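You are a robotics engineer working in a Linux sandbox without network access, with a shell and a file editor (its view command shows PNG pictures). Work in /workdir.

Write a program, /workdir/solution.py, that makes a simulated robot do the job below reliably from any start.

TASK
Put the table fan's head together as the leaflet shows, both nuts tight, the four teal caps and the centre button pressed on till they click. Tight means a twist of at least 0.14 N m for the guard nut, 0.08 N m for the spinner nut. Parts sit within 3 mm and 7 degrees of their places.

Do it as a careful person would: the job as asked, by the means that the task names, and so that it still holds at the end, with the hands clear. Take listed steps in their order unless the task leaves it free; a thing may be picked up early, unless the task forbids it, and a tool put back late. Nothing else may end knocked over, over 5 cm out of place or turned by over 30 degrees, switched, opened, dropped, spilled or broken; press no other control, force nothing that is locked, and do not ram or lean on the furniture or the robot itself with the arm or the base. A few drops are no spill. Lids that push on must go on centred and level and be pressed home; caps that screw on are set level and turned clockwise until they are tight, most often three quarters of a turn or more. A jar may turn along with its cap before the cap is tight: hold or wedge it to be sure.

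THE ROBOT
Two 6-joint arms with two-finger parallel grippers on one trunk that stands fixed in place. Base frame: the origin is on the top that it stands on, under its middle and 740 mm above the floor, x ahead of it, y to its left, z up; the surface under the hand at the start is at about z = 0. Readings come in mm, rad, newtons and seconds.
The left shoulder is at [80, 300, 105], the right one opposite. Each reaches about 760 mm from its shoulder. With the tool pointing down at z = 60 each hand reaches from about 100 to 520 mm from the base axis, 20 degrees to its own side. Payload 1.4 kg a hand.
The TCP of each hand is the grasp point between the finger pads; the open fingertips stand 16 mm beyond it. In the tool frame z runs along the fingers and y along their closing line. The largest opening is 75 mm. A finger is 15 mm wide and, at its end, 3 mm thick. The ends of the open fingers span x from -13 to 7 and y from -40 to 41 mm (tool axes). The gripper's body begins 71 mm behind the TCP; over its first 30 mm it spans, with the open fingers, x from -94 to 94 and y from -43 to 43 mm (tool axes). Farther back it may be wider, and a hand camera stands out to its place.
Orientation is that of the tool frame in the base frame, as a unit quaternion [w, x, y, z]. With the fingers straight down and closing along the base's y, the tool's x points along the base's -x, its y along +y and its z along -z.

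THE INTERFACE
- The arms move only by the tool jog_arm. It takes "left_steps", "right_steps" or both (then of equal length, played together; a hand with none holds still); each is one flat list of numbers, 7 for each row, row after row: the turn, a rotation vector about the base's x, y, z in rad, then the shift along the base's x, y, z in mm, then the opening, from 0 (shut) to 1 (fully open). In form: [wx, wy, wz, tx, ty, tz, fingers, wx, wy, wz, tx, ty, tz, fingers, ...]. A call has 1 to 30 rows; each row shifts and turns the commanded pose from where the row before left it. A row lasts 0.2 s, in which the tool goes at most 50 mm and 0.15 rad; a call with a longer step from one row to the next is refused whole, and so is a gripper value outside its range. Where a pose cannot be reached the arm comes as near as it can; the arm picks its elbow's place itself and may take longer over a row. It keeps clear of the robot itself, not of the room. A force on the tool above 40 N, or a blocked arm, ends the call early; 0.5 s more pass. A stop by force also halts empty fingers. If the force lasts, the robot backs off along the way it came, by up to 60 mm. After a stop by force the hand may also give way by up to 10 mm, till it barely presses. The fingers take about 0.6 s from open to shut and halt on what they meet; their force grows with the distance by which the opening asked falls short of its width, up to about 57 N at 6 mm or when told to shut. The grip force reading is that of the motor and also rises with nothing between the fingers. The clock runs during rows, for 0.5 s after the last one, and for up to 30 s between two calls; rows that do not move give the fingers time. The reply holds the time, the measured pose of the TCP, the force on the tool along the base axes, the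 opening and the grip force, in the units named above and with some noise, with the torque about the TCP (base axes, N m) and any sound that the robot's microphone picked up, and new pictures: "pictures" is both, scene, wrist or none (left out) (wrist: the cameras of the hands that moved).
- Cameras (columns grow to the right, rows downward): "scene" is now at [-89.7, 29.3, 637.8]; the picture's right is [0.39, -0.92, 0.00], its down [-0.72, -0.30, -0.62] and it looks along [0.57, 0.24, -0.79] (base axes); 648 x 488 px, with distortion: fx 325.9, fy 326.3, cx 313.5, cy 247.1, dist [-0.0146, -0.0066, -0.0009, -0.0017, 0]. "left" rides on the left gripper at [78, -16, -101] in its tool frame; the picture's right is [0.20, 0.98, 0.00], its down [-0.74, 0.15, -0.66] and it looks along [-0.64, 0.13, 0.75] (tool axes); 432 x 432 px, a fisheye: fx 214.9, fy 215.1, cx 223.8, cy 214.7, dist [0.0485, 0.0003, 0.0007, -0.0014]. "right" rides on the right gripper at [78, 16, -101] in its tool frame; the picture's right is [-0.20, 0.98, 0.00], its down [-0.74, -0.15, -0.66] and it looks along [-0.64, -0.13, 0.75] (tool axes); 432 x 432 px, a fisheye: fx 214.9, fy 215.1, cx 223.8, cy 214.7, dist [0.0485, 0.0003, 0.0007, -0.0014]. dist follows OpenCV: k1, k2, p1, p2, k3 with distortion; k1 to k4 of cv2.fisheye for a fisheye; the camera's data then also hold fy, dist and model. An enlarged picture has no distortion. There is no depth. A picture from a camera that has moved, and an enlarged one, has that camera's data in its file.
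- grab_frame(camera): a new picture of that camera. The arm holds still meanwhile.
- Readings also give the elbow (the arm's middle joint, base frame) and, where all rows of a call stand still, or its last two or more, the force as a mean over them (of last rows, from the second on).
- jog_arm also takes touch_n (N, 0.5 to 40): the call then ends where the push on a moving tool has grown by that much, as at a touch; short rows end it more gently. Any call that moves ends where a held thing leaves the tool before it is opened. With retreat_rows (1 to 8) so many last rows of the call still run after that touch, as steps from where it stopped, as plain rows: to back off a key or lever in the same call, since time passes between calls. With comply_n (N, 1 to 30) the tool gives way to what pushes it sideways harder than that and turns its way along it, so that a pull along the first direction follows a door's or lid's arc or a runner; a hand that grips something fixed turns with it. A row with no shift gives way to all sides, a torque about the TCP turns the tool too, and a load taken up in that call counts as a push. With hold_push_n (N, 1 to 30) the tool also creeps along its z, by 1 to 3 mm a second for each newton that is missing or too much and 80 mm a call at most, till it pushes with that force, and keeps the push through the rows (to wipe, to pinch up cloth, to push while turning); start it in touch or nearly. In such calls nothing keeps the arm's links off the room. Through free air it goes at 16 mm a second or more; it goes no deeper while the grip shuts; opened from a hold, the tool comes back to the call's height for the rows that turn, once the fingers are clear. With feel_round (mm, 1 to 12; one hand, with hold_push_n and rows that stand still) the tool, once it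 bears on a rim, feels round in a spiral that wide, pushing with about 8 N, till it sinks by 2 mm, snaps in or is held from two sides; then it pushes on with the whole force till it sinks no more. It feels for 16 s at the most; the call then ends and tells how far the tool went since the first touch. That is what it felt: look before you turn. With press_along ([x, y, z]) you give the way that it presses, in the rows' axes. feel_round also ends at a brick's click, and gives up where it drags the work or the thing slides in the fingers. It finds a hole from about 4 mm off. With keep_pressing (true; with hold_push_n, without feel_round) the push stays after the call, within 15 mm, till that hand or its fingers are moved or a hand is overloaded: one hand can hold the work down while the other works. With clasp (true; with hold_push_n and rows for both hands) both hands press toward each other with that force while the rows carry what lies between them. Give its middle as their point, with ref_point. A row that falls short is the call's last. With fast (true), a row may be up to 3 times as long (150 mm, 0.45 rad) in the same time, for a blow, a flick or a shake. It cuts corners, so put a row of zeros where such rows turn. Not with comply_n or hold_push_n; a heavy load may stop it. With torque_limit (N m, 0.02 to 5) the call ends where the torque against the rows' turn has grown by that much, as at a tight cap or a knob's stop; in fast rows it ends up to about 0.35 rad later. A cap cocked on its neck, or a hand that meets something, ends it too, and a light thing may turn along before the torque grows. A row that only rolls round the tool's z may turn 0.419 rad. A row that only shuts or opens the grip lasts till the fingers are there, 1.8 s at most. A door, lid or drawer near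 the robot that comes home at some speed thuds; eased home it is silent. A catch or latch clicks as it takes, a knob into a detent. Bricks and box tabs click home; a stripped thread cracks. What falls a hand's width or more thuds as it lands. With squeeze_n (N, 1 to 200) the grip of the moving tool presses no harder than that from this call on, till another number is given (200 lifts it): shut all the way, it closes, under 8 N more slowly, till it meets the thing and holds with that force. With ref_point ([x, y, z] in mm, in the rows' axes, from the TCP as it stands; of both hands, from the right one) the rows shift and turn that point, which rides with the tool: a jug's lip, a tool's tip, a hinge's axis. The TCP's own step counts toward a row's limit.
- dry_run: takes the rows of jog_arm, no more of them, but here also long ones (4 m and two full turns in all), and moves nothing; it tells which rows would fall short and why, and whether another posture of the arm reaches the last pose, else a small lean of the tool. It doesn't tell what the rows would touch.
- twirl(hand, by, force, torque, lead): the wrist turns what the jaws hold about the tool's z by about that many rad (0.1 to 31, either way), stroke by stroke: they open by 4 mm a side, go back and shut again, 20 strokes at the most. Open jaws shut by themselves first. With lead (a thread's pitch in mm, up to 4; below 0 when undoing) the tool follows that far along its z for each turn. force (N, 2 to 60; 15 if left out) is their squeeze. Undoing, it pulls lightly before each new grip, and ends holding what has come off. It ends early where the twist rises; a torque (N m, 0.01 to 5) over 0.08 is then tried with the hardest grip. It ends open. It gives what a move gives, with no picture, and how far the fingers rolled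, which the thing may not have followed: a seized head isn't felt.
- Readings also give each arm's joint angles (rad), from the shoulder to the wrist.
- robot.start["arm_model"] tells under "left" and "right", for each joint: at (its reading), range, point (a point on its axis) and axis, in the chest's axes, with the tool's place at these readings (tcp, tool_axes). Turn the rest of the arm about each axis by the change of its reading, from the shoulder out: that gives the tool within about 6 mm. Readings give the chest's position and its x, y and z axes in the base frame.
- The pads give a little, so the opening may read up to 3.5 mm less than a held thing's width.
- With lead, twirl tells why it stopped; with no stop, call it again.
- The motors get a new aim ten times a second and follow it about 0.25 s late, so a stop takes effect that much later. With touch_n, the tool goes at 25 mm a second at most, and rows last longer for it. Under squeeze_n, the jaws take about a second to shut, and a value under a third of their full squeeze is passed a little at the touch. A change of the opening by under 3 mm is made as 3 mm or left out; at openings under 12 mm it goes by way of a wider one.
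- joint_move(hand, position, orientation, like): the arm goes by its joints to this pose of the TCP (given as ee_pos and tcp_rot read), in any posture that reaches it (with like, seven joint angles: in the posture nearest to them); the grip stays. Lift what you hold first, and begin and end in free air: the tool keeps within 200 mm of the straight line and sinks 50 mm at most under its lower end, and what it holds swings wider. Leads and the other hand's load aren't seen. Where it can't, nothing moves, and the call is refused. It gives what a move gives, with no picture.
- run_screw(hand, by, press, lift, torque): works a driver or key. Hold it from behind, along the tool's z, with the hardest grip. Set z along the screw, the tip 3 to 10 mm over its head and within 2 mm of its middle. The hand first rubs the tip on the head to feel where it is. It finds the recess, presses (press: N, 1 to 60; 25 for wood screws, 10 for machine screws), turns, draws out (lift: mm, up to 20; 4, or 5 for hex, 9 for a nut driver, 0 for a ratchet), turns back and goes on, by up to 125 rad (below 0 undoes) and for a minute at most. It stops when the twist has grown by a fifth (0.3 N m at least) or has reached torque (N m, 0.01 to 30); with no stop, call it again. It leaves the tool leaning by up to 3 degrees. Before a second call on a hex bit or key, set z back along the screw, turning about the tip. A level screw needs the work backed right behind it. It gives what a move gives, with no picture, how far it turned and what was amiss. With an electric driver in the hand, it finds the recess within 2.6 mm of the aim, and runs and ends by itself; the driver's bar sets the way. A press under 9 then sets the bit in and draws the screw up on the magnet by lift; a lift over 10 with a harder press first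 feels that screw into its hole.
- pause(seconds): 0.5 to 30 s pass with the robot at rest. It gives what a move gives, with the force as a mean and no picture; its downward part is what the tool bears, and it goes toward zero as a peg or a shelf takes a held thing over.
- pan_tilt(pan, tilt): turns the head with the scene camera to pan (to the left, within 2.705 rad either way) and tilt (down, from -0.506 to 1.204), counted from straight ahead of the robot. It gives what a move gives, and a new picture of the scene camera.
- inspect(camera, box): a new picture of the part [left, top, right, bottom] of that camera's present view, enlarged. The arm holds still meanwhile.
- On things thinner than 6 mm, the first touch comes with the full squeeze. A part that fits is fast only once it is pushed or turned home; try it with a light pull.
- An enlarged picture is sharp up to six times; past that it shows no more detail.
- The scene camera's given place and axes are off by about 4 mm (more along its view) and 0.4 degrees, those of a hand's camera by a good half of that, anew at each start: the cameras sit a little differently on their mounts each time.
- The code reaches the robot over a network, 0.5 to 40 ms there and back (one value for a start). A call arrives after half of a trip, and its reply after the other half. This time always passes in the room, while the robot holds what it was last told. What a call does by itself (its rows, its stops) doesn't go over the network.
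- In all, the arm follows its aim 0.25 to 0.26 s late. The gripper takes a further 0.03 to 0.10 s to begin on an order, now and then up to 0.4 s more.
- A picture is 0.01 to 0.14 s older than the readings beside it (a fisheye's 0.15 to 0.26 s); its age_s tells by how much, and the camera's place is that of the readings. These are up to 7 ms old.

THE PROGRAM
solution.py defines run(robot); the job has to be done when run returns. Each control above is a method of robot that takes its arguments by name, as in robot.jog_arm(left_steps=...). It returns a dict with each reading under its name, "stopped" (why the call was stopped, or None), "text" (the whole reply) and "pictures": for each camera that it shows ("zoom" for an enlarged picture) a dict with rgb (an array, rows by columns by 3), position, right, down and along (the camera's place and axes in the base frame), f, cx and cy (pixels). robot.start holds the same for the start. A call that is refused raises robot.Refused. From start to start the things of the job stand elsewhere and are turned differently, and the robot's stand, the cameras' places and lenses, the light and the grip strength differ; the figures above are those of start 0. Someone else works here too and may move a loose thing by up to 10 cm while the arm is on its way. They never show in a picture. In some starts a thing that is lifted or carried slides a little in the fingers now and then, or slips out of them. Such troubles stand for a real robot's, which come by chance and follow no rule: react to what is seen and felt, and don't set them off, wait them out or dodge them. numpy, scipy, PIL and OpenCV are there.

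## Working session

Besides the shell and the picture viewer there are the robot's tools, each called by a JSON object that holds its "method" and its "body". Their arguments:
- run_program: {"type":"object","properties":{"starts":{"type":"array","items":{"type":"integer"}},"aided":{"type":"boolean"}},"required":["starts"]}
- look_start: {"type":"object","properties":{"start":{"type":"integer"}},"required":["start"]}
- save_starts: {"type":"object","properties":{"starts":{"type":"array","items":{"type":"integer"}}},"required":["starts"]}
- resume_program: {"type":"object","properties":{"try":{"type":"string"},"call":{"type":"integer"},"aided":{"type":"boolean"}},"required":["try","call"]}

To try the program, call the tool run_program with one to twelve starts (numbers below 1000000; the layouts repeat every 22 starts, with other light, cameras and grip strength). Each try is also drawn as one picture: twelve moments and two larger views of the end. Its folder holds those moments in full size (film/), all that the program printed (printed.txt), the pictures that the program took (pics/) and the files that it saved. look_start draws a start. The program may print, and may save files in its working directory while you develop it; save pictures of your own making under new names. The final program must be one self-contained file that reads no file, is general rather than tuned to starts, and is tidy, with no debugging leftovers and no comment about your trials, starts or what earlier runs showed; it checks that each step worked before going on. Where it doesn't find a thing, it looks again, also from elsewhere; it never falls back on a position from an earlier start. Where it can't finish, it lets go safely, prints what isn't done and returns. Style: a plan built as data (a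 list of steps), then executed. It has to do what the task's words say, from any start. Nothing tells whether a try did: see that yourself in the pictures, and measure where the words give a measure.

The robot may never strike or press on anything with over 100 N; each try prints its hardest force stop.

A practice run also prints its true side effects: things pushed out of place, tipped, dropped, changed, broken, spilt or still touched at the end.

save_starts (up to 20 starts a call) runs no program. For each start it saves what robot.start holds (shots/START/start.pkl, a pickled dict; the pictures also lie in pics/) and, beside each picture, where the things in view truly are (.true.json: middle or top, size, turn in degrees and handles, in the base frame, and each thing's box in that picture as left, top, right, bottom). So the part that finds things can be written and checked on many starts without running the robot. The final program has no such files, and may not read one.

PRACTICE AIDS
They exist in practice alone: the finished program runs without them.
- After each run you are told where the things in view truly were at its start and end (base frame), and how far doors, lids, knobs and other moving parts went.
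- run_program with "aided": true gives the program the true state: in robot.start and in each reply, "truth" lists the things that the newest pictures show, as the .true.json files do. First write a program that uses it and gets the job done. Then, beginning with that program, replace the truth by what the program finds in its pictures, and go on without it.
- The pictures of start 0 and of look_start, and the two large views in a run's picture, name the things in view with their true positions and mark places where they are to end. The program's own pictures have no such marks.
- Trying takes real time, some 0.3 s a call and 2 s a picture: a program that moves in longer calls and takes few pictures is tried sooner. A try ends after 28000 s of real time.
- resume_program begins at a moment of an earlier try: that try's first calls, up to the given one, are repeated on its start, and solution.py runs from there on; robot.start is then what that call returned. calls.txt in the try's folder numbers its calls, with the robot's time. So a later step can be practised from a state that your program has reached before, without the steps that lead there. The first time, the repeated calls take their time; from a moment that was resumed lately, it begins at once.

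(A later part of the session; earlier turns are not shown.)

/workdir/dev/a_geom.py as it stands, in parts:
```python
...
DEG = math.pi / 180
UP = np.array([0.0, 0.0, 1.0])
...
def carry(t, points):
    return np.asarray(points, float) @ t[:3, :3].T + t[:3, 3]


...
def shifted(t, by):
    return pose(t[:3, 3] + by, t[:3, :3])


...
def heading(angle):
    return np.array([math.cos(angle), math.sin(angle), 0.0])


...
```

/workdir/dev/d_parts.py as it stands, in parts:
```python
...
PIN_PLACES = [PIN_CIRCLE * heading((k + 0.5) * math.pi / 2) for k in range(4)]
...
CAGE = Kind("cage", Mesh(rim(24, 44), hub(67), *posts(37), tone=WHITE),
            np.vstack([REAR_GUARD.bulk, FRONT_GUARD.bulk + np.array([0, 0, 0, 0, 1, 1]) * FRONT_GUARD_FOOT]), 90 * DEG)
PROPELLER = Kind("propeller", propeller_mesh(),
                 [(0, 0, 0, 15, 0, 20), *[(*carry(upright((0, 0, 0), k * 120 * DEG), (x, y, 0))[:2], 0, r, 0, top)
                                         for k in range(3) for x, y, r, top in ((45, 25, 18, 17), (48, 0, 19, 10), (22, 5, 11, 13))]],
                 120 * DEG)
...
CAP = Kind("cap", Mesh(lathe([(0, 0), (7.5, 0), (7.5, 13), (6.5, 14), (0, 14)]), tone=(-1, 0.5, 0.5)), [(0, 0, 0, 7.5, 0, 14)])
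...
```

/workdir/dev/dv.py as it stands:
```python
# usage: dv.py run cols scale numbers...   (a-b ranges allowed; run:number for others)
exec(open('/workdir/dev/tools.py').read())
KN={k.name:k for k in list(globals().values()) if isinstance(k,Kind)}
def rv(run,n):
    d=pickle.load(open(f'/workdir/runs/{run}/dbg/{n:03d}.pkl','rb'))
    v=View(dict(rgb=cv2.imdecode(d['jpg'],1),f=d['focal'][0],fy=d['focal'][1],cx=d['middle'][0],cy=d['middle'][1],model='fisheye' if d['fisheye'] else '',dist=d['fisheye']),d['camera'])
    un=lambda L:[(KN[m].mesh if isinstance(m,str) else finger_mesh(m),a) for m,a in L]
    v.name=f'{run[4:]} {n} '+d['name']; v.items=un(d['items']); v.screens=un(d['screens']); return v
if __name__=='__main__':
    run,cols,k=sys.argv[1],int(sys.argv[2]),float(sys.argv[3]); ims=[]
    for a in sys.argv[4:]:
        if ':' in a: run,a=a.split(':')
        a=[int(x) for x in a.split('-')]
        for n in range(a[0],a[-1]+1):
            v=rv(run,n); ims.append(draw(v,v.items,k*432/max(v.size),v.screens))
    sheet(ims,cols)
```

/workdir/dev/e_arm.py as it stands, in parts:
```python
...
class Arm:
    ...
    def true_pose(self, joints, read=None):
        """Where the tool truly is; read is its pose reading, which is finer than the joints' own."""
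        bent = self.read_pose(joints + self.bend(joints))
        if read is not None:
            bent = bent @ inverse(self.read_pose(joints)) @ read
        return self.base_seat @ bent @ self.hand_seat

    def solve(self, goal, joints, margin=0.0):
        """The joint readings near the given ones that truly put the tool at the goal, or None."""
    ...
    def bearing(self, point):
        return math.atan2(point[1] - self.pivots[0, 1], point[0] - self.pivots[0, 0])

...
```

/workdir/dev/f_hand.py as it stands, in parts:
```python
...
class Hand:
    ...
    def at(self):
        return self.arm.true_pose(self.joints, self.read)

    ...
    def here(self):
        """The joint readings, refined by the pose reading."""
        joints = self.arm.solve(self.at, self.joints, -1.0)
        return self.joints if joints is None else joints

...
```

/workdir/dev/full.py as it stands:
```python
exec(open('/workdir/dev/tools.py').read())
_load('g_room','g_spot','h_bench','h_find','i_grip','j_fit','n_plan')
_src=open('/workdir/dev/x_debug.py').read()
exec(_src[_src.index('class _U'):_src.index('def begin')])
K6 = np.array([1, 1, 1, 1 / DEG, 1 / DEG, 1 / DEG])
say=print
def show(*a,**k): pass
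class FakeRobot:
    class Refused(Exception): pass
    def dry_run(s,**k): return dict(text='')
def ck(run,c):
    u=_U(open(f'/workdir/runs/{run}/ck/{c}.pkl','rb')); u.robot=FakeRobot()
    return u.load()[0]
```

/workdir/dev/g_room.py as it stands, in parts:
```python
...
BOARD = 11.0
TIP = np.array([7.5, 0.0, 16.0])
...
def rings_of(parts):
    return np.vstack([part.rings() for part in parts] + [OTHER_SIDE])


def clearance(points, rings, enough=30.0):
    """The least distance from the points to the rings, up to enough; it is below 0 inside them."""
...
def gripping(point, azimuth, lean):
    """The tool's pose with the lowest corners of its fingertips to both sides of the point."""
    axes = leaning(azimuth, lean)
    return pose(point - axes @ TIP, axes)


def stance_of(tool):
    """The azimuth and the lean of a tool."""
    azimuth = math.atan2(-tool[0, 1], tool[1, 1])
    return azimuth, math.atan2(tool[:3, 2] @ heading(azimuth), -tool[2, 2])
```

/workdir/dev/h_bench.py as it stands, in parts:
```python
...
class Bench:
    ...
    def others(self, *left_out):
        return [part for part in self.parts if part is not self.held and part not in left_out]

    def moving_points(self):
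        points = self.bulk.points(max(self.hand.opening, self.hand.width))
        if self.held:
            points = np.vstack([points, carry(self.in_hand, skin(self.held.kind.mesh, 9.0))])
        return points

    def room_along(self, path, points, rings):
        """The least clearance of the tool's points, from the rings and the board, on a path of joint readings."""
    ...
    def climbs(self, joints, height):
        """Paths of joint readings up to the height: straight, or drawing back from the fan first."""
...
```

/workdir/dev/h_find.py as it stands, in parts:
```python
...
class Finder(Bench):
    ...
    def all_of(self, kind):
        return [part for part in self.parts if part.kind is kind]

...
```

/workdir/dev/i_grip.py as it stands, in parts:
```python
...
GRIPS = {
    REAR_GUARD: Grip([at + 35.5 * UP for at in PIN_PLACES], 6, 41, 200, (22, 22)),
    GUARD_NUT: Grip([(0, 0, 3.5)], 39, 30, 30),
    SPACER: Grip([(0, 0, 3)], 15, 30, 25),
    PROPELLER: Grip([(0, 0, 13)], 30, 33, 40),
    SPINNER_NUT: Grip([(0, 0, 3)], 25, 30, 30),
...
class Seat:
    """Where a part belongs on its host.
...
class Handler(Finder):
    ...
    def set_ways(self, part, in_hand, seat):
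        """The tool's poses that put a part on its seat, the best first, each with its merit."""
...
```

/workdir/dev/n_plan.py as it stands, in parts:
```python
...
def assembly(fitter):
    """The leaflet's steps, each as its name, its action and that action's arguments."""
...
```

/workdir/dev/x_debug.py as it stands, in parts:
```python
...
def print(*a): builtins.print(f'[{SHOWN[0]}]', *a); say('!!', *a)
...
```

```bash
cd /workdir/runs; awk '/== put the front/{p=1} p' 038_start4/log.txt | cut -c1-140 | head -12;  awk '/== put the prop/{p=1} p' 038_start13/log.txt | cut -c1-240 | head -20; awk '/== put the prop/{p=1} p' 038_start6/log.txt | cut -c1-240 | head -8
```

```text
[207] == put the front guard on call 704 t1015 wall1323 cpu65
[207] way front guard merit 32.9 [-67.90 33.00]
[209]  lying front guard 0.66 363 [170.03 33.07 11.88] [1.86 -0.36 -0.68 0.05 0.13 0.03]
[211]  lying front guard 0.68 362 [170.14 32.72 12.22] [0.11 -0.35 0.33 -0.08 0.32 -0.00]
[211]  down t1030 tip [169.88 33.36 50.00] az-67.7 lean32.8 w58.3 g0.1 F [1.40 0.00 -0.60] M [-0.02 0.02 -0.03]
[211]  shut t1031 tip [169.62 32.83 49.46] az-68.1 lean32.9 w42.1 g35.5 F [-0.04 0.09 0.32] M [-0.03 0.00 -0.01]
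[212]  held 0.63 [-0.21 0.04 -0.10 0.09 0.36 -0.05] 42.1
[212] tight travel [np.float64(-2.13), np.float64(-2.13), np.float64(-1.88), np.float64(-1.31), np.float64(-1.13), np.float64(-1.17), np.flo
[212] !! put the front guard on: no free way for the hand
[212] == put the front guard on call 717 t1033 wall1341 cpu70
[212] tight travel [np.float64(-2.16), np.float64(-2.13), np.float64(-1.88), np.float64(-1.24), np.float64(-1.03), np.float64(-1.08), np.flo
[212] !! put the front guard on: no free way for the hand
[121] == put the propeller on call 336 t468 wall617 cpu38
[121] way propeller merit 32.8 [-3.64 37.00]
[123]  lying propeller 0.08 261 [694.66 279.26 12.52] [19.03 18.43 -0.46 -0.10 0.16 14.71]
[124] spot propeller 0.73 [618.00 192.00 11.00]
[126]  lying propeller 0.77 354 [616.23 194.49 12.87] [-1.77 2.49 1.87 0.05 -0.14 -43.51]
[126] way propeller merit 28.5 [-70.74 45.00]
[128]  lying propeller 0.77 257 [622.46 195.37 13.36] [6.23 0.89 0.50 0.24 0.30 -0.03]
[128] !! put the propeller on: a pose is out of reach
[128] == put the propeller on call 352 t482 wall630 cpu41
[128] way propeller merit 30.8 [-55.54 37.00]
[130]  lying propeller 0.72 280 [618.57 192.97 12.28] [-3.89 -2.40 -1.09 0.10 0.22 -0.21]
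[132]  lying propeller 0.77 313 [617.27 192.89 11.67] [-1.30 -0.08 -0.61 0.16 0.15 0.17]
[132]  down t503 tip [617.09 192.68 25.04] az-55.6 lean37.1 w43.2 g0.1 F [0.10 0.40 0.20] M [-0.02 0.05 -0.03]
[132]  shut t505 tip [616.95 193.09 27.21] az-55.4 lean37.0 w28.1 g34.5 F [-0.20 0.03 -0.25] M [0.00 0.02 -0.01]
[133]  held 0.71 [-1.12 1.41 -0.18 0.21 0.34 -0.23] 28.1
[133] tight travel [np.float64(-1.59), np.float64(-1.57), np.float64(-1.55), np.float64(-1.55), np.float64(-1.53), np.float64(-1.63), np.float64(-1.53), np.float64(-1.49)]
[133] !! put the propeller on: no free way for the hand
[133] == put the propeller on call 373 t506 wall646 cpu43
[133] !! put the propeller on: no room on the board for the propeller
[133] == put the propeller on call 375 t509 wall648 cpu43
[133] == put the propeller on call 377 t498 wall693 cpu39
[133] way propeller merit 24.7 [-2.84 55.00]
[135]  lying propeller 0.81 247 [761.67 266.15 10.10] [4.92 0.80 -2.05 0.05 0.30 -0.10]
[135] !! put the propeller on: a pose is out of reach
[135] == put the propeller on call 382 t503 wall698 cpu40
[135] !! put the propeller on: no room on the board for the propeller
[135] == put the propeller on call 386 t508 wall702 cpu41
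[135] !! put the propeller on: no room on the board for the propeller
```

```bash
cd /workdir/dev; cat > /tmp/a.py <<'E'
exec(open('/workdir/dev/full.py').read())
np.set_printoptions(precision=2,suppress=True,linewidth=200)
import time
def an(run,c,si):
    b=ck(run,c); h=b.hand
    steps=assembly(b); _,_,part,seat=steps[si][:4]
    ways=b.set_ways(b.held,b.in_hand,seat)
    print([(round(m,1),np.array(stance_of(t))/DEG) for m,t in ways[:5]])
    goal=shifted(ways[0][1],seat.rise*UP)
    ends=[h.here(),b.arm.solve(goal,b.arm.home)]; print(ends)
    points,rings=b.moving_points(),rings_of(b.others()); print(len(points),len(rings))
    t=time.time(); print([b.room_along([j,j],points,rings) for j in ends], time.time()-t)
    for height in (0,90,150,200,230):
        L=[[ (round(b.room_along(p,points,rings),1)) for p in b.climbs(j,height)] for j in ends]
        tops=[next(b.climbs(j,height),[None])[-1] for j in ends]
        print(height,L, None if any(t is None for t in tops) else (b.room_along(tops,points,rings), [carry(b.arm.true_pose(t),TIP) for t in tops],[stance_of(b.arm.true_pose(t))[1]/DEG for t in tops]))
an('038_start4',717,7); an('038_start13',373,4)
E
python /tmp/a.py
```

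```text
[(15.9, array([-70.06,  33.1 ])), (np.float64(15.3), array([19.94, 33.1 ]))]
[array([ 1.18, -0.29,  2.3 ,  0.5 ,  1.65, -0.06]), array([ 0.37,  0.63,  0.77,  1.24,  1.22, -0.81])]
2314 56
[np.float64(9.457814776656797), np.float64(7.993430481614543)] 0.0024652481079101562
0 [[np.float64(9.5), np.float64(9.4), np.float64(9.2)], [np.float64(8.0)]] (np.float64(-7.176166749218353), [array([167.51,  36.92,  60.27]), array([487.77,  83.7 , 166.34])], [31.612200056220747, 33.1007283809282])
90 [[np.float64(9.5), np.float64(9.4), np.float64(9.2)], [np.float64(8.0)]] (np.float64(-4.96058707877458), [array([167.51,  36.92,  89.99]), array([487.77,  83.7 , 166.34])], [31.612139725485395, 33.1007283809282])
150 [[np.float64(9.5), np.float64(9.4), np.float64(9.2)], [np.float64(8.0)]] (np.float64(1.8607062197129949), [array([167.51,  36.92, 150.  ]), array([487.77,  83.7 , 166.34])], [31.612183226080585, 33.1007283809282])
200 [[np.float64(9.5), np.float64(9.4), np.float64(9.2)], [np.float64(8.0)]] (np.float64(0.17083480850899946), [array([167.5 ,  36.94, 199.99]), array([487.77,  83.7 , 200.  ])], [31.612387129971406, 38.10052651906991])
230 [[np.float64(9.5), np.float64(9.4), np.float64(9.2)], [np.float64(8.0)]] (np.float64(-2.728198685300157), [array([167.51,  36.92, 230.  ]), array([487.76,  83.7 , 229.99])], [31.612480024245315, 43.10038783752254])
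[(17.0, array([-24.48,  37.35])), (16.6, array([-39.48,  37.35])), (16.6, array([-9.48, 37.35])), (16.2, array([-54.48,  37.35])), (16.2, array([ 5.52, 37.35]))]
[array([ 0.1 ,  0.98,  0.68,  0.99,  1.12, -0.75]), array([0.44, 0.41, 1.25, 0.8 , 1.6 , 0.01])]
2270 60
[np.float64(19.351048484721908), np.float64(8.003643791961919)] 0.0030641555786132812
0 [[np.float64(19.4)], [np.float64(8.0)]] (np.float64(-2.293841018534006), [array([618.02, 193.29,  46.5 ]), array([503.16,  98.13, 149.72])], [37.03264542629202, 37.35049146577729])
90 [[np.float64(3.8)], [np.float64(8.0)]] (np.float64(-1.9481060612586703), [array([618.02, 193.29,  90.  ]), array([503.16,  98.13, 149.72])], [42.03251161131714, 37.35049146577729])
150 [[np.float64(-1.8)], [np.float64(8.0)]] (np.float64(7.002765060473547), [array([608.2 , 195.17, 149.99]), array([503.16,  98.13, 150.  ])], [52.03192082399462, 37.35054205312132])
200 [[np.float64(-1.8)], [np.float64(8.0)]] (30.0, [array([588.56, 198.93, 199.98]), array([503.16,  98.13, 200.  ])], [57.03129199786794, 37.35071610036515])
230 [[np.float64(-1.4)], [np.float64(8.0)]] (30.0, [array([588.56, 198.93, 229.98]), array([503.16,  98.13, 230.  ])], [57.03099398826935, 37.350852890974316])
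```

```bash
cd /workdir/runs; for s in 1 8 9 18 19; do echo "--- $s"; awk '/== press cap 1/{p=1} p' 038_start$s/log.txt | grep -E ' over| way| on cap| on button|tight|==|!!|aside|heard' | sed -E 's/^\[[0-9]+\] +//; s/way (cap|button) merit/W/; s/ t[0-9]+ wall.*//; s/== press //; s/>> .*heard: ([a-z]+).*/\1/; s/!! press cap . on//; s/ tilt.*//' | tr '\n' ' ' | sed -E 's/(cap [0-9]|the centre button) on call/\n&/g' | cut -c1-420; echo; done
```

```text
--- 1

cap 1 on call 570 W 12.9 [-29.94 49.00] : no way to set the cap 
cap 1 on call 583 aside cap [367.54 124.24 26.05] [348.00 104.00 11.00] W 12.9 [-34.46 49.00] over [0.41 -0.02 1.21] snap on cap 0.41 [0.58 0.59 4.74] 
cap 2 on call 648 W 20.2 [-21.12 33.00] over [-0.74 0.23 1.71] snap on cap 0.75 [-0.58 0.52 0.79] 
cap 3 on call 700 W 19.7 [-4.57 33.00] over [-0.38 0.26 2.04] snap on cap 0.80 [-1.46 -0.72 1.68] 
cap 4 on call 742 W 22.3 [-7.95 33.00] over [0.19 0.41 1.32] snap on cap 0.79 [-0.18 -0.00 0.15] 
the centre button on call 784 W 31.9 [-58.86 33.00] over [-0.53 -0.14 1.23] snap on button 0.88 [0.13 -0.17 -0.02] == take the hand clear call 841 !! The fan's head is put together. == end wall1651 cpu107 

--- 8

cap 1 on call 642 W 6.9 [-18.58 45.00] : no way to set the cap 
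cap 1 on call 653 aside cap [344.90 206.73 24.09] [336.00 230.00 11.00] W 6.9 [-13.90 45.00] over [1.01 -0.19 4.81] over [2.46 -1.12 10.99] over [2.24 -3.06 10.20] over [-1.86 -1.85 11.25] : the cap does not go on 
cap 1 on call 841 : no room on the board for the cap 
cap 1 on call 843 : no room on the board for the cap 
cap 1 on call 845 : no room on the board for the cap 
cap 1 on call 847 : no room on the board for the cap == take the hand clear call 849 aside cap [578.59 29.80 119.79] [644.00 162.00 11.00] !! Not done: press cap 1 on; press cap 2 on; press cap 3 on; press cap 4 on; press the centre button on == end wall1751 cpu160 

--- 9

cap 1 on call 653 W 12.9 [-36.43 49.00] over [0.06 0.28 1.34] snap on cap 0.87 [0.81 0.37 -0.03] 
cap 2 on call 719 W 20.2 [-5.83 33.00] over [-0.71 -0.03 1.62] snap on cap 0.81 [-0.31 0.21 0.41] 
cap 3 on call 765 W 18.5 [-58.67 33.00] over [-1.17 1.05 2.78] over [-0.78 0.63 2.04] snap on cap 0.91 [-2.13 1.30 1.93] 
cap 4 on call 822 W 21.8 [-13.50 37.00] over [-0.82 -0.30 1.56] snap on cap 0.79 [-0.28 -0.34 0.12] 
the centre button on call 879 W 33.2 [27.65 33.00] over [0.10 -0.18 0.77] snap on button 0.94 [-0.15 -0.07 0.20] == take the hand clear call 931 !! The fan's head is put together. == end wall1884 cpu115 

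--- 18

cap 1 on call 608 W 12.9 [-18.56 49.00] over [-0.49 -0.56 1.38] snap on cap 0.90 [1.24 1.26 -0.75] 
cap 2 on call 672 W 20.1 [-16.20 33.00] over [-0.42 0.62 1.82] snap on cap lost 0.22 
cap 3 on call 739 W 19.7 [-7.22 33.00] over [-0.21 0.63 2.51] snap on cap 0.89 [-0.88 0.20 0.59] 
cap 4 on call 807 W 22.1 [-19.45 33.00] over [-0.53 -0.31 1.22] snap on cap 0.87 [0.14 -0.40 -0.16] 
the centre button on call 843 W 33.2 [-39.88 33.00] over [-0.16 -0.06 1.13] snap on button 0.88 [-0.60 0.05 0.35] == take the hand clear call 896 !! The fan's head is put together. == end wall1907 cpu110 

--- 19

cap 1 on call 698 W 14.7 [-26.38 45.00] over [1.08 -0.79 10.79] over [-2.58 -0.95 11.20] over [-0.97 -0.02 11.40] over [-2.16 1.01 11.94] : the cap does not go on 
cap 1 on call 896 aside cap [563.98 48.99 119.77] [642.00 162.00 11.00] W 9.8 [-58.24 49.00] : no way to set the cap 
cap 1 on call 924 aside cap [641.54 164.91 27.09] [644.00 164.00 11.00] W 9.8 [-57.96 49.00] over [-0.24 -0.48 11.02] over [0.04 -0.89 11.21] over [0.39 0.06 11.03] over [-1.19 -0.99 11.03] : the cap does not go on 
cap 1 on call 1089 over [0.82 -0.50 10.98] over [0.08 -0.92 11.00] over [0.59 -0.19 10.99] over [0.97 -0.90 10.93] : the cap does not go on 
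cap 1 on call 1211 aside cap [568.26 49.60 118.82] [642.00 162.00 11.00] W 9.2 [-58.34 49.00] : no way to set the cap 
cap 1 on call 1242 aside cap [641.88 163.20 18.67] [642.00 162.00 11.00] W 9.2 [-58.50 49.00] over [-0.01 -0.95 10.92] over [-0.23 0.20 1.28] snap on cap 0.81 [-1.32 -1.08 0.83] 
cap 2 on call 1345 W 20.1 [-18.95 33.00] over [-0.93 -0.34 1.70] snap on cap 0.81 [-0.04 0.15 0.20] 
cap 3 on call 1395 W 19.8 [-20.04 33.00] over [-0.96 -0.26 1.97] snap on cap 0.75 [-1.11 -0.57 1.29] 
cap 4 on call 1459 W 22.0 [-16.70 33.00] over [0.23 0.61 2.45] snap on cap 0.80 [-0.83 0.06 0.41] 
the centre button on call 1505 W 33.6 [17.69 33.00] over [-0.37 0.08 1.14] snap on button 0.88 [0.07 -0.14 0.07] == take the hand clear call 1574 !! The fan's head is put together. == end wall2944 cpu186 
```

```bash
cd /workdir/dev; cat > /tmp/a.py <<'E'
exec(open('/workdir/dev/full.py').read())
np.set_printoptions(precision=2,suppress=True,linewidth=200)
for run,c in (('038_start8',642),('038_start19',698)):
    b=ck(run,c); cage=b.all_of(CAGE)[0]; cap=b.all_of(CAP)[0]
    seat=Seat(cage, PIN_PLACES[3] + 37 * UP, [(11, 0.6)], rest=1.4, slack=3.3)
    p=seat.at[:3,3]; br=b.arm.bearing(p); print(run,p,br/DEG, np.linalg.norm((p-b.arm.pivots[0])[:2]))
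    rings=rings_of(b.others(cap)); points=b.bulk.points(GRIPS[CAP].parting); rings=rings[rings[:, 5] > p[2] + 2]
    for lean in (33,37,41,45,49,52,55,60):
        row=''
        for sw in range(-90,91,15):
            tool=gripping(p+7.2*UP,br+sw*DEG,lean*DEG)
            j=b.arm.solve(shifted(tool,15*UP),b.arm.home)
            if j is None: row+='       -      |'; continue
            there=carry(tool,points); rr=rings[rings[:,5]>carry(tool,TIP)[2]-1]
            view = clearance(np.linspace(carry(tool, TIP), (tool @ b.hand.mount)[:3, 3], 30)[4:], rings, 4.0)
            row+=f'{j[2]:.2f} {clearance(there,rr,12):4.0f} {view:4.0f}|'
        print(lean,row)
E
python /tmp/a.py; cd /workdir/runs;  for s in 1 2 4 6 8 9 12 13 18 19; do echo "$s: $(grep -E '== | over' 038_start$s/log.txt | sed -E 's/.* over .*/o/; s/.*== (put|start|press) (the )?([a-z]+ ?[a-z0-9]*).* call.*/ \3:/; s/.*== .*//' | tr -d '\n' | sed -E 's/ (guard|on|nut):/:/g' | cut -c1-200)"; done; grep -h 'tight travel' 038_*/log.txt | sed 's/np.float64//g' | cut -c1-100 | head -20
```

```text
038_start8 [574.65  27.19 110.  ] -27.93254047547248 582.3960975482227
33        -      |       -      |       -      |       -      |       -      |       -      |       -      |       -      |       -      |       -      |       -      |       -      |       -      |
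37        -      |       -      |       -      |       -      |       -      |       -      |       -      |       -      |       -      |       -      |       -      |       -      |       -      |
41        -      |       -      |       -      |       -      |       -      |0.60    3   -9|0.68    1   -7|0.59   -0   -4|       -      |       -      |       -      |       -      |       -      |
45        -      |       -      |       -      |       -      |0.65   -3  -12|0.87   -3  -12|0.93   -1  -10|0.87   -1   -6|0.65   -3   -1|       -      |       -      |       -      |       -      |
49        -      |       -      |       -      |       -      |0.89  -10  -16|1.06  -10  -15|1.12   -7  -13|1.06   -2   -8|0.88   -3   -3|       -      |       -      |       -      |       -      |
52        -      |       -      |       -      |0.63  -14  -17|1.02  -15  -18|1.18  -15  -18|1.23  -11  -16|1.18   -3  -11|1.02   -3   -4|0.62   -4    4|       -      |       -      |       -      |
55        -      |       -      |       -      |0.80  -12  -16|1.14  -15  -16|1.29  -14  -16|1.33   -8  -15|1.29   -3  -13|1.13   -4   -4|0.79   -4    4|       -      |       -      |       -      |
60        -      |       -      |       -      |1.00  -11   -9|1.30  -13   -9|1.44  -13   -9|1.49  -10   -9|1.44   -5   -9|1.29   -5   -6|0.99   -7    4|       -      |       -      |       -      |
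038_start19 [561.35  43.97 110.  ] -27.052309633144393 562.9370892081088
33        -      |       -      |       -      |       -      |       -      |       -      |       -      |       -      |       -      |       -      |       -      |       -      |       -      |
37        -      |       -      |       -      |       -      |       -      |0.58    5   -7|0.65    2   -6|0.57    0   -3|       -      |       -      |       -      |       -      |       -      |
41        -      |       -      |       -      |       -      |0.66    2   -9|0.86    4   -9|0.91    1   -7|0.86   -0   -4|0.66   -2   -1|       -      |       -      |       -      |       -      |
45        -      |       -      |       -      |0.46   -1  -10|0.90   -3  -12|1.06   -3  -12|1.10   -1  -10|1.05   -1   -7|0.89   -3   -2|0.44   -3    4|       -      |       -      |       -      |
49        -      |       -      |       -      |0.74   -7  -13|1.07  -10  -15|1.21  -10  -15|1.26   -7  -13|1.21   -2   -9|1.06   -3   -3|0.73   -3    4|       -      |       -      |       -      |
52        -      |       -      |       -      |0.88  -13  -16|1.18  -15  -18|1.32  -15  -18|1.36  -11  -16|1.32   -3  -11|1.17   -3   -5|0.87   -4    4|       -      |       -      |       -      |
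55        -      |       -      |       -      |0.99  -11  -16|1.27  -15  -17|1.41  -14  -17|1.45   -8  -16|1.41   -4  -13|1.27   -3   -5|0.99   -4    4|       -      |       -      |       -      |
60        -      |       -      |0.50   -5   -9|1.16  -11   -9|1.42  -13   -9|1.55  -13   -9|1.60  -10   -9|1.55   -5   -9|1.42   -5   -7|1.15   -5    4|0.48  -30    4|       -      |       -      |
1:  rear:o guard:o spacer:o propeller:o spinner:o front:o cap 1: cap 1:o cap 2:o cap 3:o cap 4:o centre button:o
2:  rear:o guard:o spacer:o propeller: propeller:o spinner:o spinner: spinner:o spinner:o spinner: spinner:
4:  rear:oooo guard:o spacer:o propeller:o spinner:o front: front: front: front: front: front:
6:  rear:oo guard:o spacer:o propeller: propeller: propeller: propeller: propeller: propeller:
8:  rear:oo guard:o spacer:o propeller:o spinner:o front: front:o cap 1: cap 1:oooo cap 1: cap 1: cap 1: cap 1:
9:  rear:ooo guard:o spacer:o propeller:o spinner:o front:o cap 1:o cap 2:o cap 3:oo cap 4:o centre button:o
12:  rear:oooo guard:o spacer:o propeller:o spinner:o front: front:oooo front: front: front: front:
13:  rear:o guard:o spacer:o propeller: propeller: propeller: propeller: propeller: propeller:
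18:  rear:o guard:o spacer:o propeller:o spinner:o front:o cap 1:o cap 2:o cap 3:o cap 4:o centre button:o
19:  rear:o guard:o spacer:o propeller:o propeller:o spinner: spinner:oo front:o cap 1:oooo cap 1: cap 1:oooo cap 1:oooo cap 1: cap 1:oo cap 2:o cap 3:o cap 4:o centre button:o
[133] tight travel [(-1.59), (-1.57), (-1.55), (-1.55), (-1.53), (-1.63), (-1.53), (-1.49)]
[163] tight travel [(-0.66), (-0.64), (-0.45), (-0.36), (-0.49), (-0.46), (-0.59), (-0.57)]
[212] tight travel [(-2.13), (-2.13), (-1.88), (-1.31), (-1.13), (-1.17), (-1.31), (-1.64)]
[212] tight travel [(-2.16), (-2.13), (-1.88), (-1.24), (-1.03), (-1.08), (-1.23), (-1.55)]
```

```bash
cd /workdir/runs; awk '/== press cap 1/{p=1} p' 038_start8/log.txt | sed -n '1,62p' | grep -v 'held' | cut -c1-135; cd ../dev; python dv.py 038_start8 4 0.8 211 212 219 220 038_start19:235 236 300 301
```

```text
[199] == press cap 1 on call 642 t956 wall1236 cpu68
[199] way cap merit 6.9 [-18.58 45.00]
[200]  lying cap 0.96 158 [345.65 205.72 10.75] [2.89 0.74 -1.01 0.00 -0.42 0.50]
[201]  lying cap 0.93 195 [346.00 205.58 10.72] [0.35 -0.15 -0.03 -0.10 -0.43 0.60]
[201]  down t970 tip [345.92 205.82 18.39] az-18.7 lean45.0 w25.9 g0.1 F [-0.70 -0.40 -0.60] M [0.02 -0.01 -0.01]
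[201]  shut t972 tip [345.73 205.99 17.17] az-18.7 lean45.0 w14.0 g24.6 F [-0.04 -0.27 0.08] M [-0.02 0.02 -0.03]
[202] !! press cap 1 on: no way to set the cap
[202] == press cap 1 on call 653 t973 wall1253 cpu73
[202] aside cap [344.90 206.73 24.09] [336.00 230.00 11.00]
[203]  put t982 tip [335.26 232.04 16.62] az-14.2 lean43.3 w13.8 g24.5 F [0.50 0.20 1.60] M [-0.04 -0.01 0.00]
[203]  open t984 tip [334.20 232.45 14.20] az-14.0 lean42.7 w20.8 g0.1 F [-0.24 -0.09 0.43] M [0.01 -0.03 0.00]
[204]  lying cap 0.96 195 [335.24 231.92 10.74] [-0.42 -0.07 -0.13 -0.01 -0.51 1.81]
[204] way cap merit 6.9 [-13.90 45.00]
[205]  lying cap 0.96 162 [335.54 231.74 10.70] [0.30 -0.19 -0.04 -0.01 -0.46 0.48]
[206]  lying cap 0.95 196 [335.72 230.49 10.56] [0.18 -1.25 -0.14 0.03 -0.55 -0.76]
[206]  down t995 tip [335.95 231.17 17.75] az-13.7 lean45.1 w25.9 g0.0 F [0.30 -0.40 0.00] M [-0.01 0.02 -0.04]
[206]  shut t997 tip [335.77 230.95 16.86] az-13.7 lean45.1 w13.8 g24.5 F [-0.12 0.17 0.18] M [-0.01 0.00 -0.02]
[209]  host 0.63 [2.32 1.07 -0.54 0.01 0.09 0.44]
[209]  miss [-2.98 -1.81 10.39 0.03 -0.38 -0.00]
[211]  host 0.48 [2.58 1.25 -0.21 -0.12 -0.52 0.61]
[211]  miss [-0.36 -0.46 2.48 0.32 0.62 0.00]
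[211]  entered t1019 tip [576.33 28.67 118.78] az2.1 lean44.1 w13.8 g24.2 F [0.41 -0.37 2.53] M [0.00 0.02 -0.04]
[211]  lowered t1028 tip [576.52 28.91 118.70] az2.2 lean45.0 w13.8 g24.3 F [-0.35 0.14 2.66] M [0.06 0.05 0.00]
[213]  host 0.57 [0.62 1.87 -0.81 0.27 0.38 -0.02]
[213]  over [1.01 -0.19 4.81]
[215]  host 0.60 [1.66 0.72 -0.59 0.24 -0.22 -0.18]
[215]  miss [1.40 2.43 7.71 -0.18 -0.36 -0.00]
[217]  host 0.55 [0.45 -0.31 -0.50 -0.17 0.11 -0.26]
[217]  miss [1.67 0.42 2.32 0.63 -0.08 -0.00]
[219]  host 0.54 [1.32 1.01 -0.22 0.15 0.15 0.35]
[219]  miss [-1.20 -1.76 -0.00 -0.24 0.04 0.00]
[221]  host 0.47 [1.60 1.71 -0.33 0.07 0.14 1.48]
[221]  miss [-1.63 -1.82 3.39 0.09 -0.01 -0.00]
[223]  host 0.58 [1.79 1.61 -0.44 -0.04 -0.00 1.57]
[223]  miss [-0.36 0.10 7.48 -0.01 -0.11 0.00]
[225]  host 0.48 [1.61 1.60 -0.46 0.08 0.14 1.61]
[225]  miss [-0.99 -0.86 3.97 -0.15 -0.26 0.00]
[227]  host 0.52 [1.56 1.61 -0.50 -0.00 0.27 0.76]
[227]  miss [-0.15 -0.25 3.37 -0.07 -0.35 0.00]
[227]  entered t1088 tip [582.09 31.28 125.04] az1.6 lean45.2 w13.8 g24.5 F [-1.55 1.15 1.54] M [0.00 -0.03 0.02]
[229]  host 0.57 [0.75 1.10 -0.84 0.15 0.28 0.68]
[229]  over [2.46 -1.12 10.99]
[231]  host 0.48 [1.03 0.37 -0.17 0.04 0.22 -0.14]
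[231]  miss [0.03 1.98 4.97 -0.16 0.07 0.00]
[233]  host 0.49 [0.81 -0.21 -0.13 -0.02 -0.02 -0.08]
[233]  miss [0.79 0.35 2.73 0.01 0.19 -0.00]
```

View /workdir/pics/m.png

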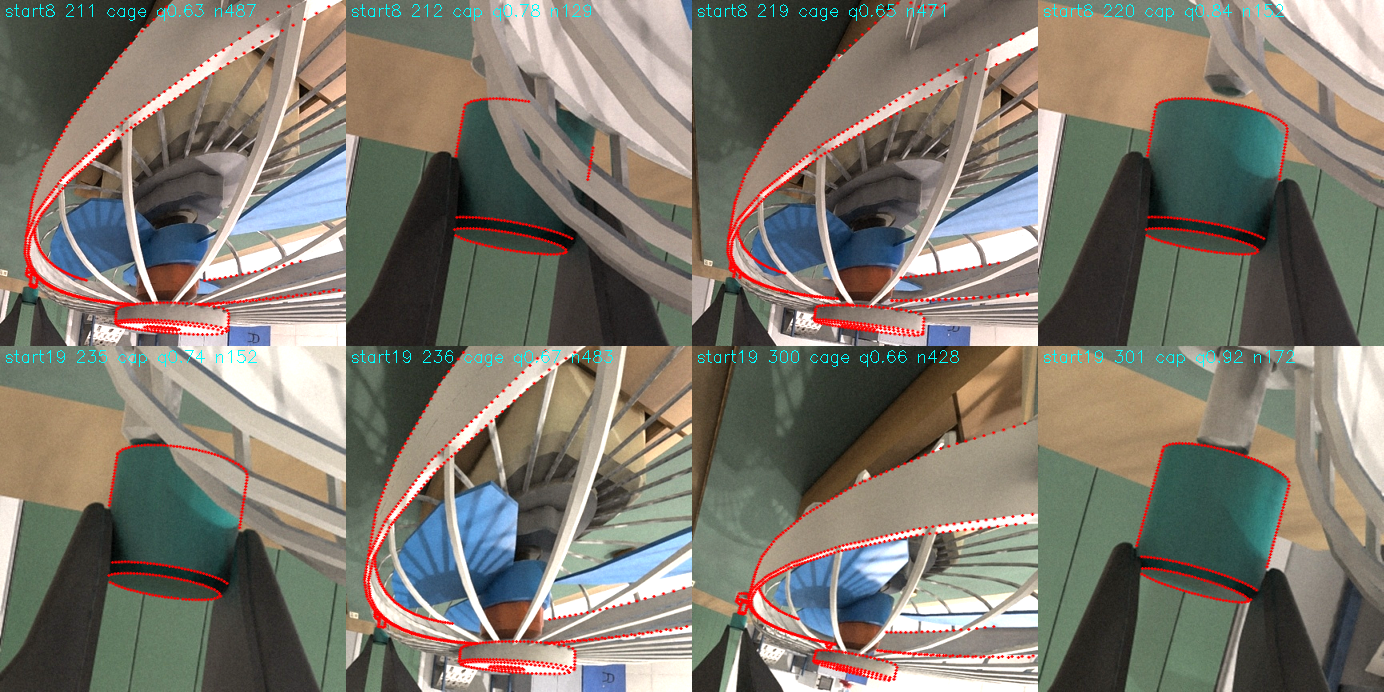

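```bash
cd /workdir/dev; cat > /tmp/a.py <<'E'
exec(open('/workdir/dev/full.py').read())
np.set_printoptions(precision=2,suppress=True,linewidth=200)
b=ck('038_start6',377); a=b.arm; pts=b.bulk.points(44)
for z in (18,24,27,31,47):
    row=''
    for lean in (41,45,49,52,55,58,61,64):
        out=[]
        for lim in (0.3,0.6):
            d=760
            while True:
                t=gripping(np.r_[a.pivots[0,:2],z]+d*heading(-0.05),-0.05,lean*DEG); j=a.solve(t,a.home)
                if j is not None and j[2]>lim: break
                d-=1
            out.append(d)
        th=carry(t,pts); low=th[np.linalg.norm(th-carry(t,TIP),axis=1)>60,2].min()-BOARD
        row+=f' L{lean}: {out[0]}/{out[1]} c{low:.0f}|'
    print(z,row)
p=b.all_of(PROPELLER)[0]; print(np.linalg.norm((p.place-a.pivots[0])[:2]))
E
python /tmp/a.py; cat lay.py | head -8; ls /workdir/shots | tr '\n' ' '
```

```text
18  L41: 645/637 c37| L45: 663/655 c28| L49: 680/673 c19| L52: 693/685 c10| L55: 705/698 c2| L58: 716/709 c-6| L61: 727/720 c-14| L64: 737/730 c-23|
24  L41: 643/635 c43| L45: 661/654 c34| L49: 679/671 c25| L52: 691/684 c16| L55: 704/696 c8| L58: 715/708 c-0| L61: 726/719 c-8| L64: 736/729 c-17|
27  L41: 642/634 c46| L45: 660/653 c37| L49: 678/671 c28| L52: 691/683 c19| L55: 703/696 c11| L58: 715/707 c3| L61: 726/718 c-5| L64: 736/729 c-14|
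31  L41: 641/633 c50| L45: 659/652 c41| L49: 677/669 c32| L52: 690/682 c23| L55: 702/695 c15| L58: 714/706 c7| L61: 725/717 c-1| L64: 735/728 c-10|
47  L41: 635/628 c66| L45: 654/646 c57| L49: 672/665 c48| L52: 685/678 c39| L55: 698/690 c31| L58: 710/703 c23| L61: 721/714 c15| L64: 732/725 c6|
697.5050601688836
import json,glob,cv2,numpy as np,math
R={'rear guard':99,'front guard':99,'fan propeller':66,'guard nut':20,'spinner nut':13,'shaft spacer':7.5,'guard cap':7.5,'centre button':17,'fan housing':45}
C={'rear guard':(200,200,200),'front guard':(255,255,255),'fan propeller':(255,120,0),'guard nut':(150,150,150),'spinner nut':(0,100,255),'shaft spacer':(0,0,0),'guard cap':(200,200,0),'centre button':(0,220,255),'fan housing':(180,220,220)}
ims=[]
for s in range(20):
    T={}
    for f in glob.glob(f'shots/{s}/pics/*.true.json'):
        for t in json.load(open(f))['things']: T[(t['name'],round(t['centre'][0]),round(t['centre'][1]))]=t
0 1 10 11 12 13 14 15 16 17 18 19 2 3 4 5 6 7 8 9 
```

```bash
cd /workdir; python - <<'E'
import json,glob,math
for s in range(20):
    T={}
    for f in glob.glob(f'shots/{s}/pics/*.true.json'):
        for t in json.load(open(f))['things']: T[t['name']]=t['centre']
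    d=lambda n:(f"{n[:9]} ({T[n][0]:.0f},{T[n][1]:.0f}) d{math.hypot(T[n][0]-60,T[n][1]-300):.0f}" if n in T else '-')
    print(s,d('fan propeller'),d('rear guard'),d('front guard'),d('fan housing'))
E
```

```text
0 fan prope (642,231) d586 rear guar (775,83) d747 front gua (221,73) d278 fan housi (510,100) d492
1 fan prope (642,231) d586 rear guar (775,83) d747 front gua (169,112) d217 fan housi (510,100) d492
2 fan prope (641,278) d581 rear guar (775,83) d747 front gua (260,83) d295 fan housi (510,100) d492
3 fan prope (705,248) d647 rear guar (775,83) d747 front gua (260,83) d295 fan housi (510,100) d492
4 fan prope (701,275) d641 rear guar (775,83) d747 front gua (192,43) d289 fan housi (510,100) d492
5 fan prope (695,271) d636 rear guar (712,89) d685 front gua (260,83) d295 fan housi (510,100) d492
6 fan prope (749,266) d690 rear guar (775,83) d747 front gua (169,121) d210 fan housi (510,100) d492
7 fan prope (706,267) d647 rear guar (719,65) d700 front gua (240,100) d269 fan housi (510,100) d492
8 fan prope (638,264) d579 rear guar (677,70) d658 front gua (260,83) d295 fan housi (510,100) d492
9 fan prope (698,261) d639 rear guar (775,83) d747 front gua (195,96) d245 fan housi (510,100) d492
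10 fan prope (642,231) d586 rear guar (775,83) d747 front gua (260,83) d295 fan housi (510,100) d492
11 fan prope (648,269) d589 rear guar (775,83) d747 front gua (192,114) d228 fan housi (510,100) d492
12 fan prope (645,258) d587 rear guar (775,83) d747 front gua (162,99) d225 fan housi (510,100) d492
13 fan prope (690,264) d631 rear guar (775,83) d747 front gua (206,107) d242 fan housi (510,100) d492
14 fan prope (642,231) d586 rear guar (775,83) d747 front gua (289,111) d297 fan housi (510,100) d492
15 fan prope (663,278) d603 rear guar (775,83) d747 front gua (205,77) d266 fan housi (510,100) d492
16 fan prope (642,231) d586 rear guar (775,83) d747 front gua (260,83) d295 fan housi (510,100) d492
17 fan prope (642,231) d586 rear guar (775,83) d747 front gua (260,83) d295 fan housi (510,100) d492
18 fan prope (693,269) d634 rear guar (676,76) d655 front gua (181,108) d227 fan housi (510,100) d492
19 fan prope (651,251) d593 rear guar (775,83) d747 front gua (260,83) d295 fan housi (510,100) d492
```

```bash
cd /workdir/runs; grep -h -B7 -A4 'left the tool;' 032_start2/log.txt | cut -c1-150 | head -16; cd ../dev; mkdir -p old038; cp [a-n]_*.py old038/; cat a_geom.py | sed -n 1,97p | grep -A3 '^def ' | grep -E '^def|"""' | cut -c1-150
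```

```text
[72] !! start the guard nut: no free way for the hand
[72] == start the guard nut call 178 t133 wall186 cpu17
[72] !! start the guard nut: no free way for the hand
[72] == start the guard nut call 181 t136 wall189 cpu18
[72] !! start the guard nut: no free way for the hand
[72] == take the hand clear call 184 t138 wall192 cpu18
[72] aside guard nut [495.49 185.20 20.73] [434.00 234.00 11.00]
[72]    >> ['stopped in row 14 (left hand): the held thing left the tool; the commanded pose is now the measured one']
[72] !! take the hand clear: the arm was stopped: stopped in row 14 (left hand): the held thing left the tool
[72] == take the hand clear call 187 t144 wall198 cpu19
[73] spot guard nut 0.91 [436.00 228.00 11.00]
[75]  lying guard nut 0.57 412 [437.82 228.85 10.84] [1.82 0.85 -0.16 -0.05 -0.46 -27.62]
def skew(v):
def turn(v):
    """Rotation matrix of a rotation vector."""
def turn_of(rot):
    """Rotation vector of a rotation matrix."""
def pose(place=(0, 0, 0), rot=None):
def upright(place, yaw=0.0):
def inverse(t):
def carry(t, points):
def nudged(t, step):
    """The pose shifted by step[:3] and turned about its own origin by step[3:], in outer axes."""
def shifted(t, by):
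def gap(a, b):
    """The step that nudges pose b to pose a."""
def yaw_of(t):
def tilt_of(t):
def wrap(angle, period=2 * math.pi):
def heading(angle):
def leaning(azimuth, lean):
    """Tool axes with a level closing line and the fingers leaning from straight down toward the azimuth."""
def rotation_of(axes):
    """The rotation nearest to the one whose x, y and z axes are listed."""
```

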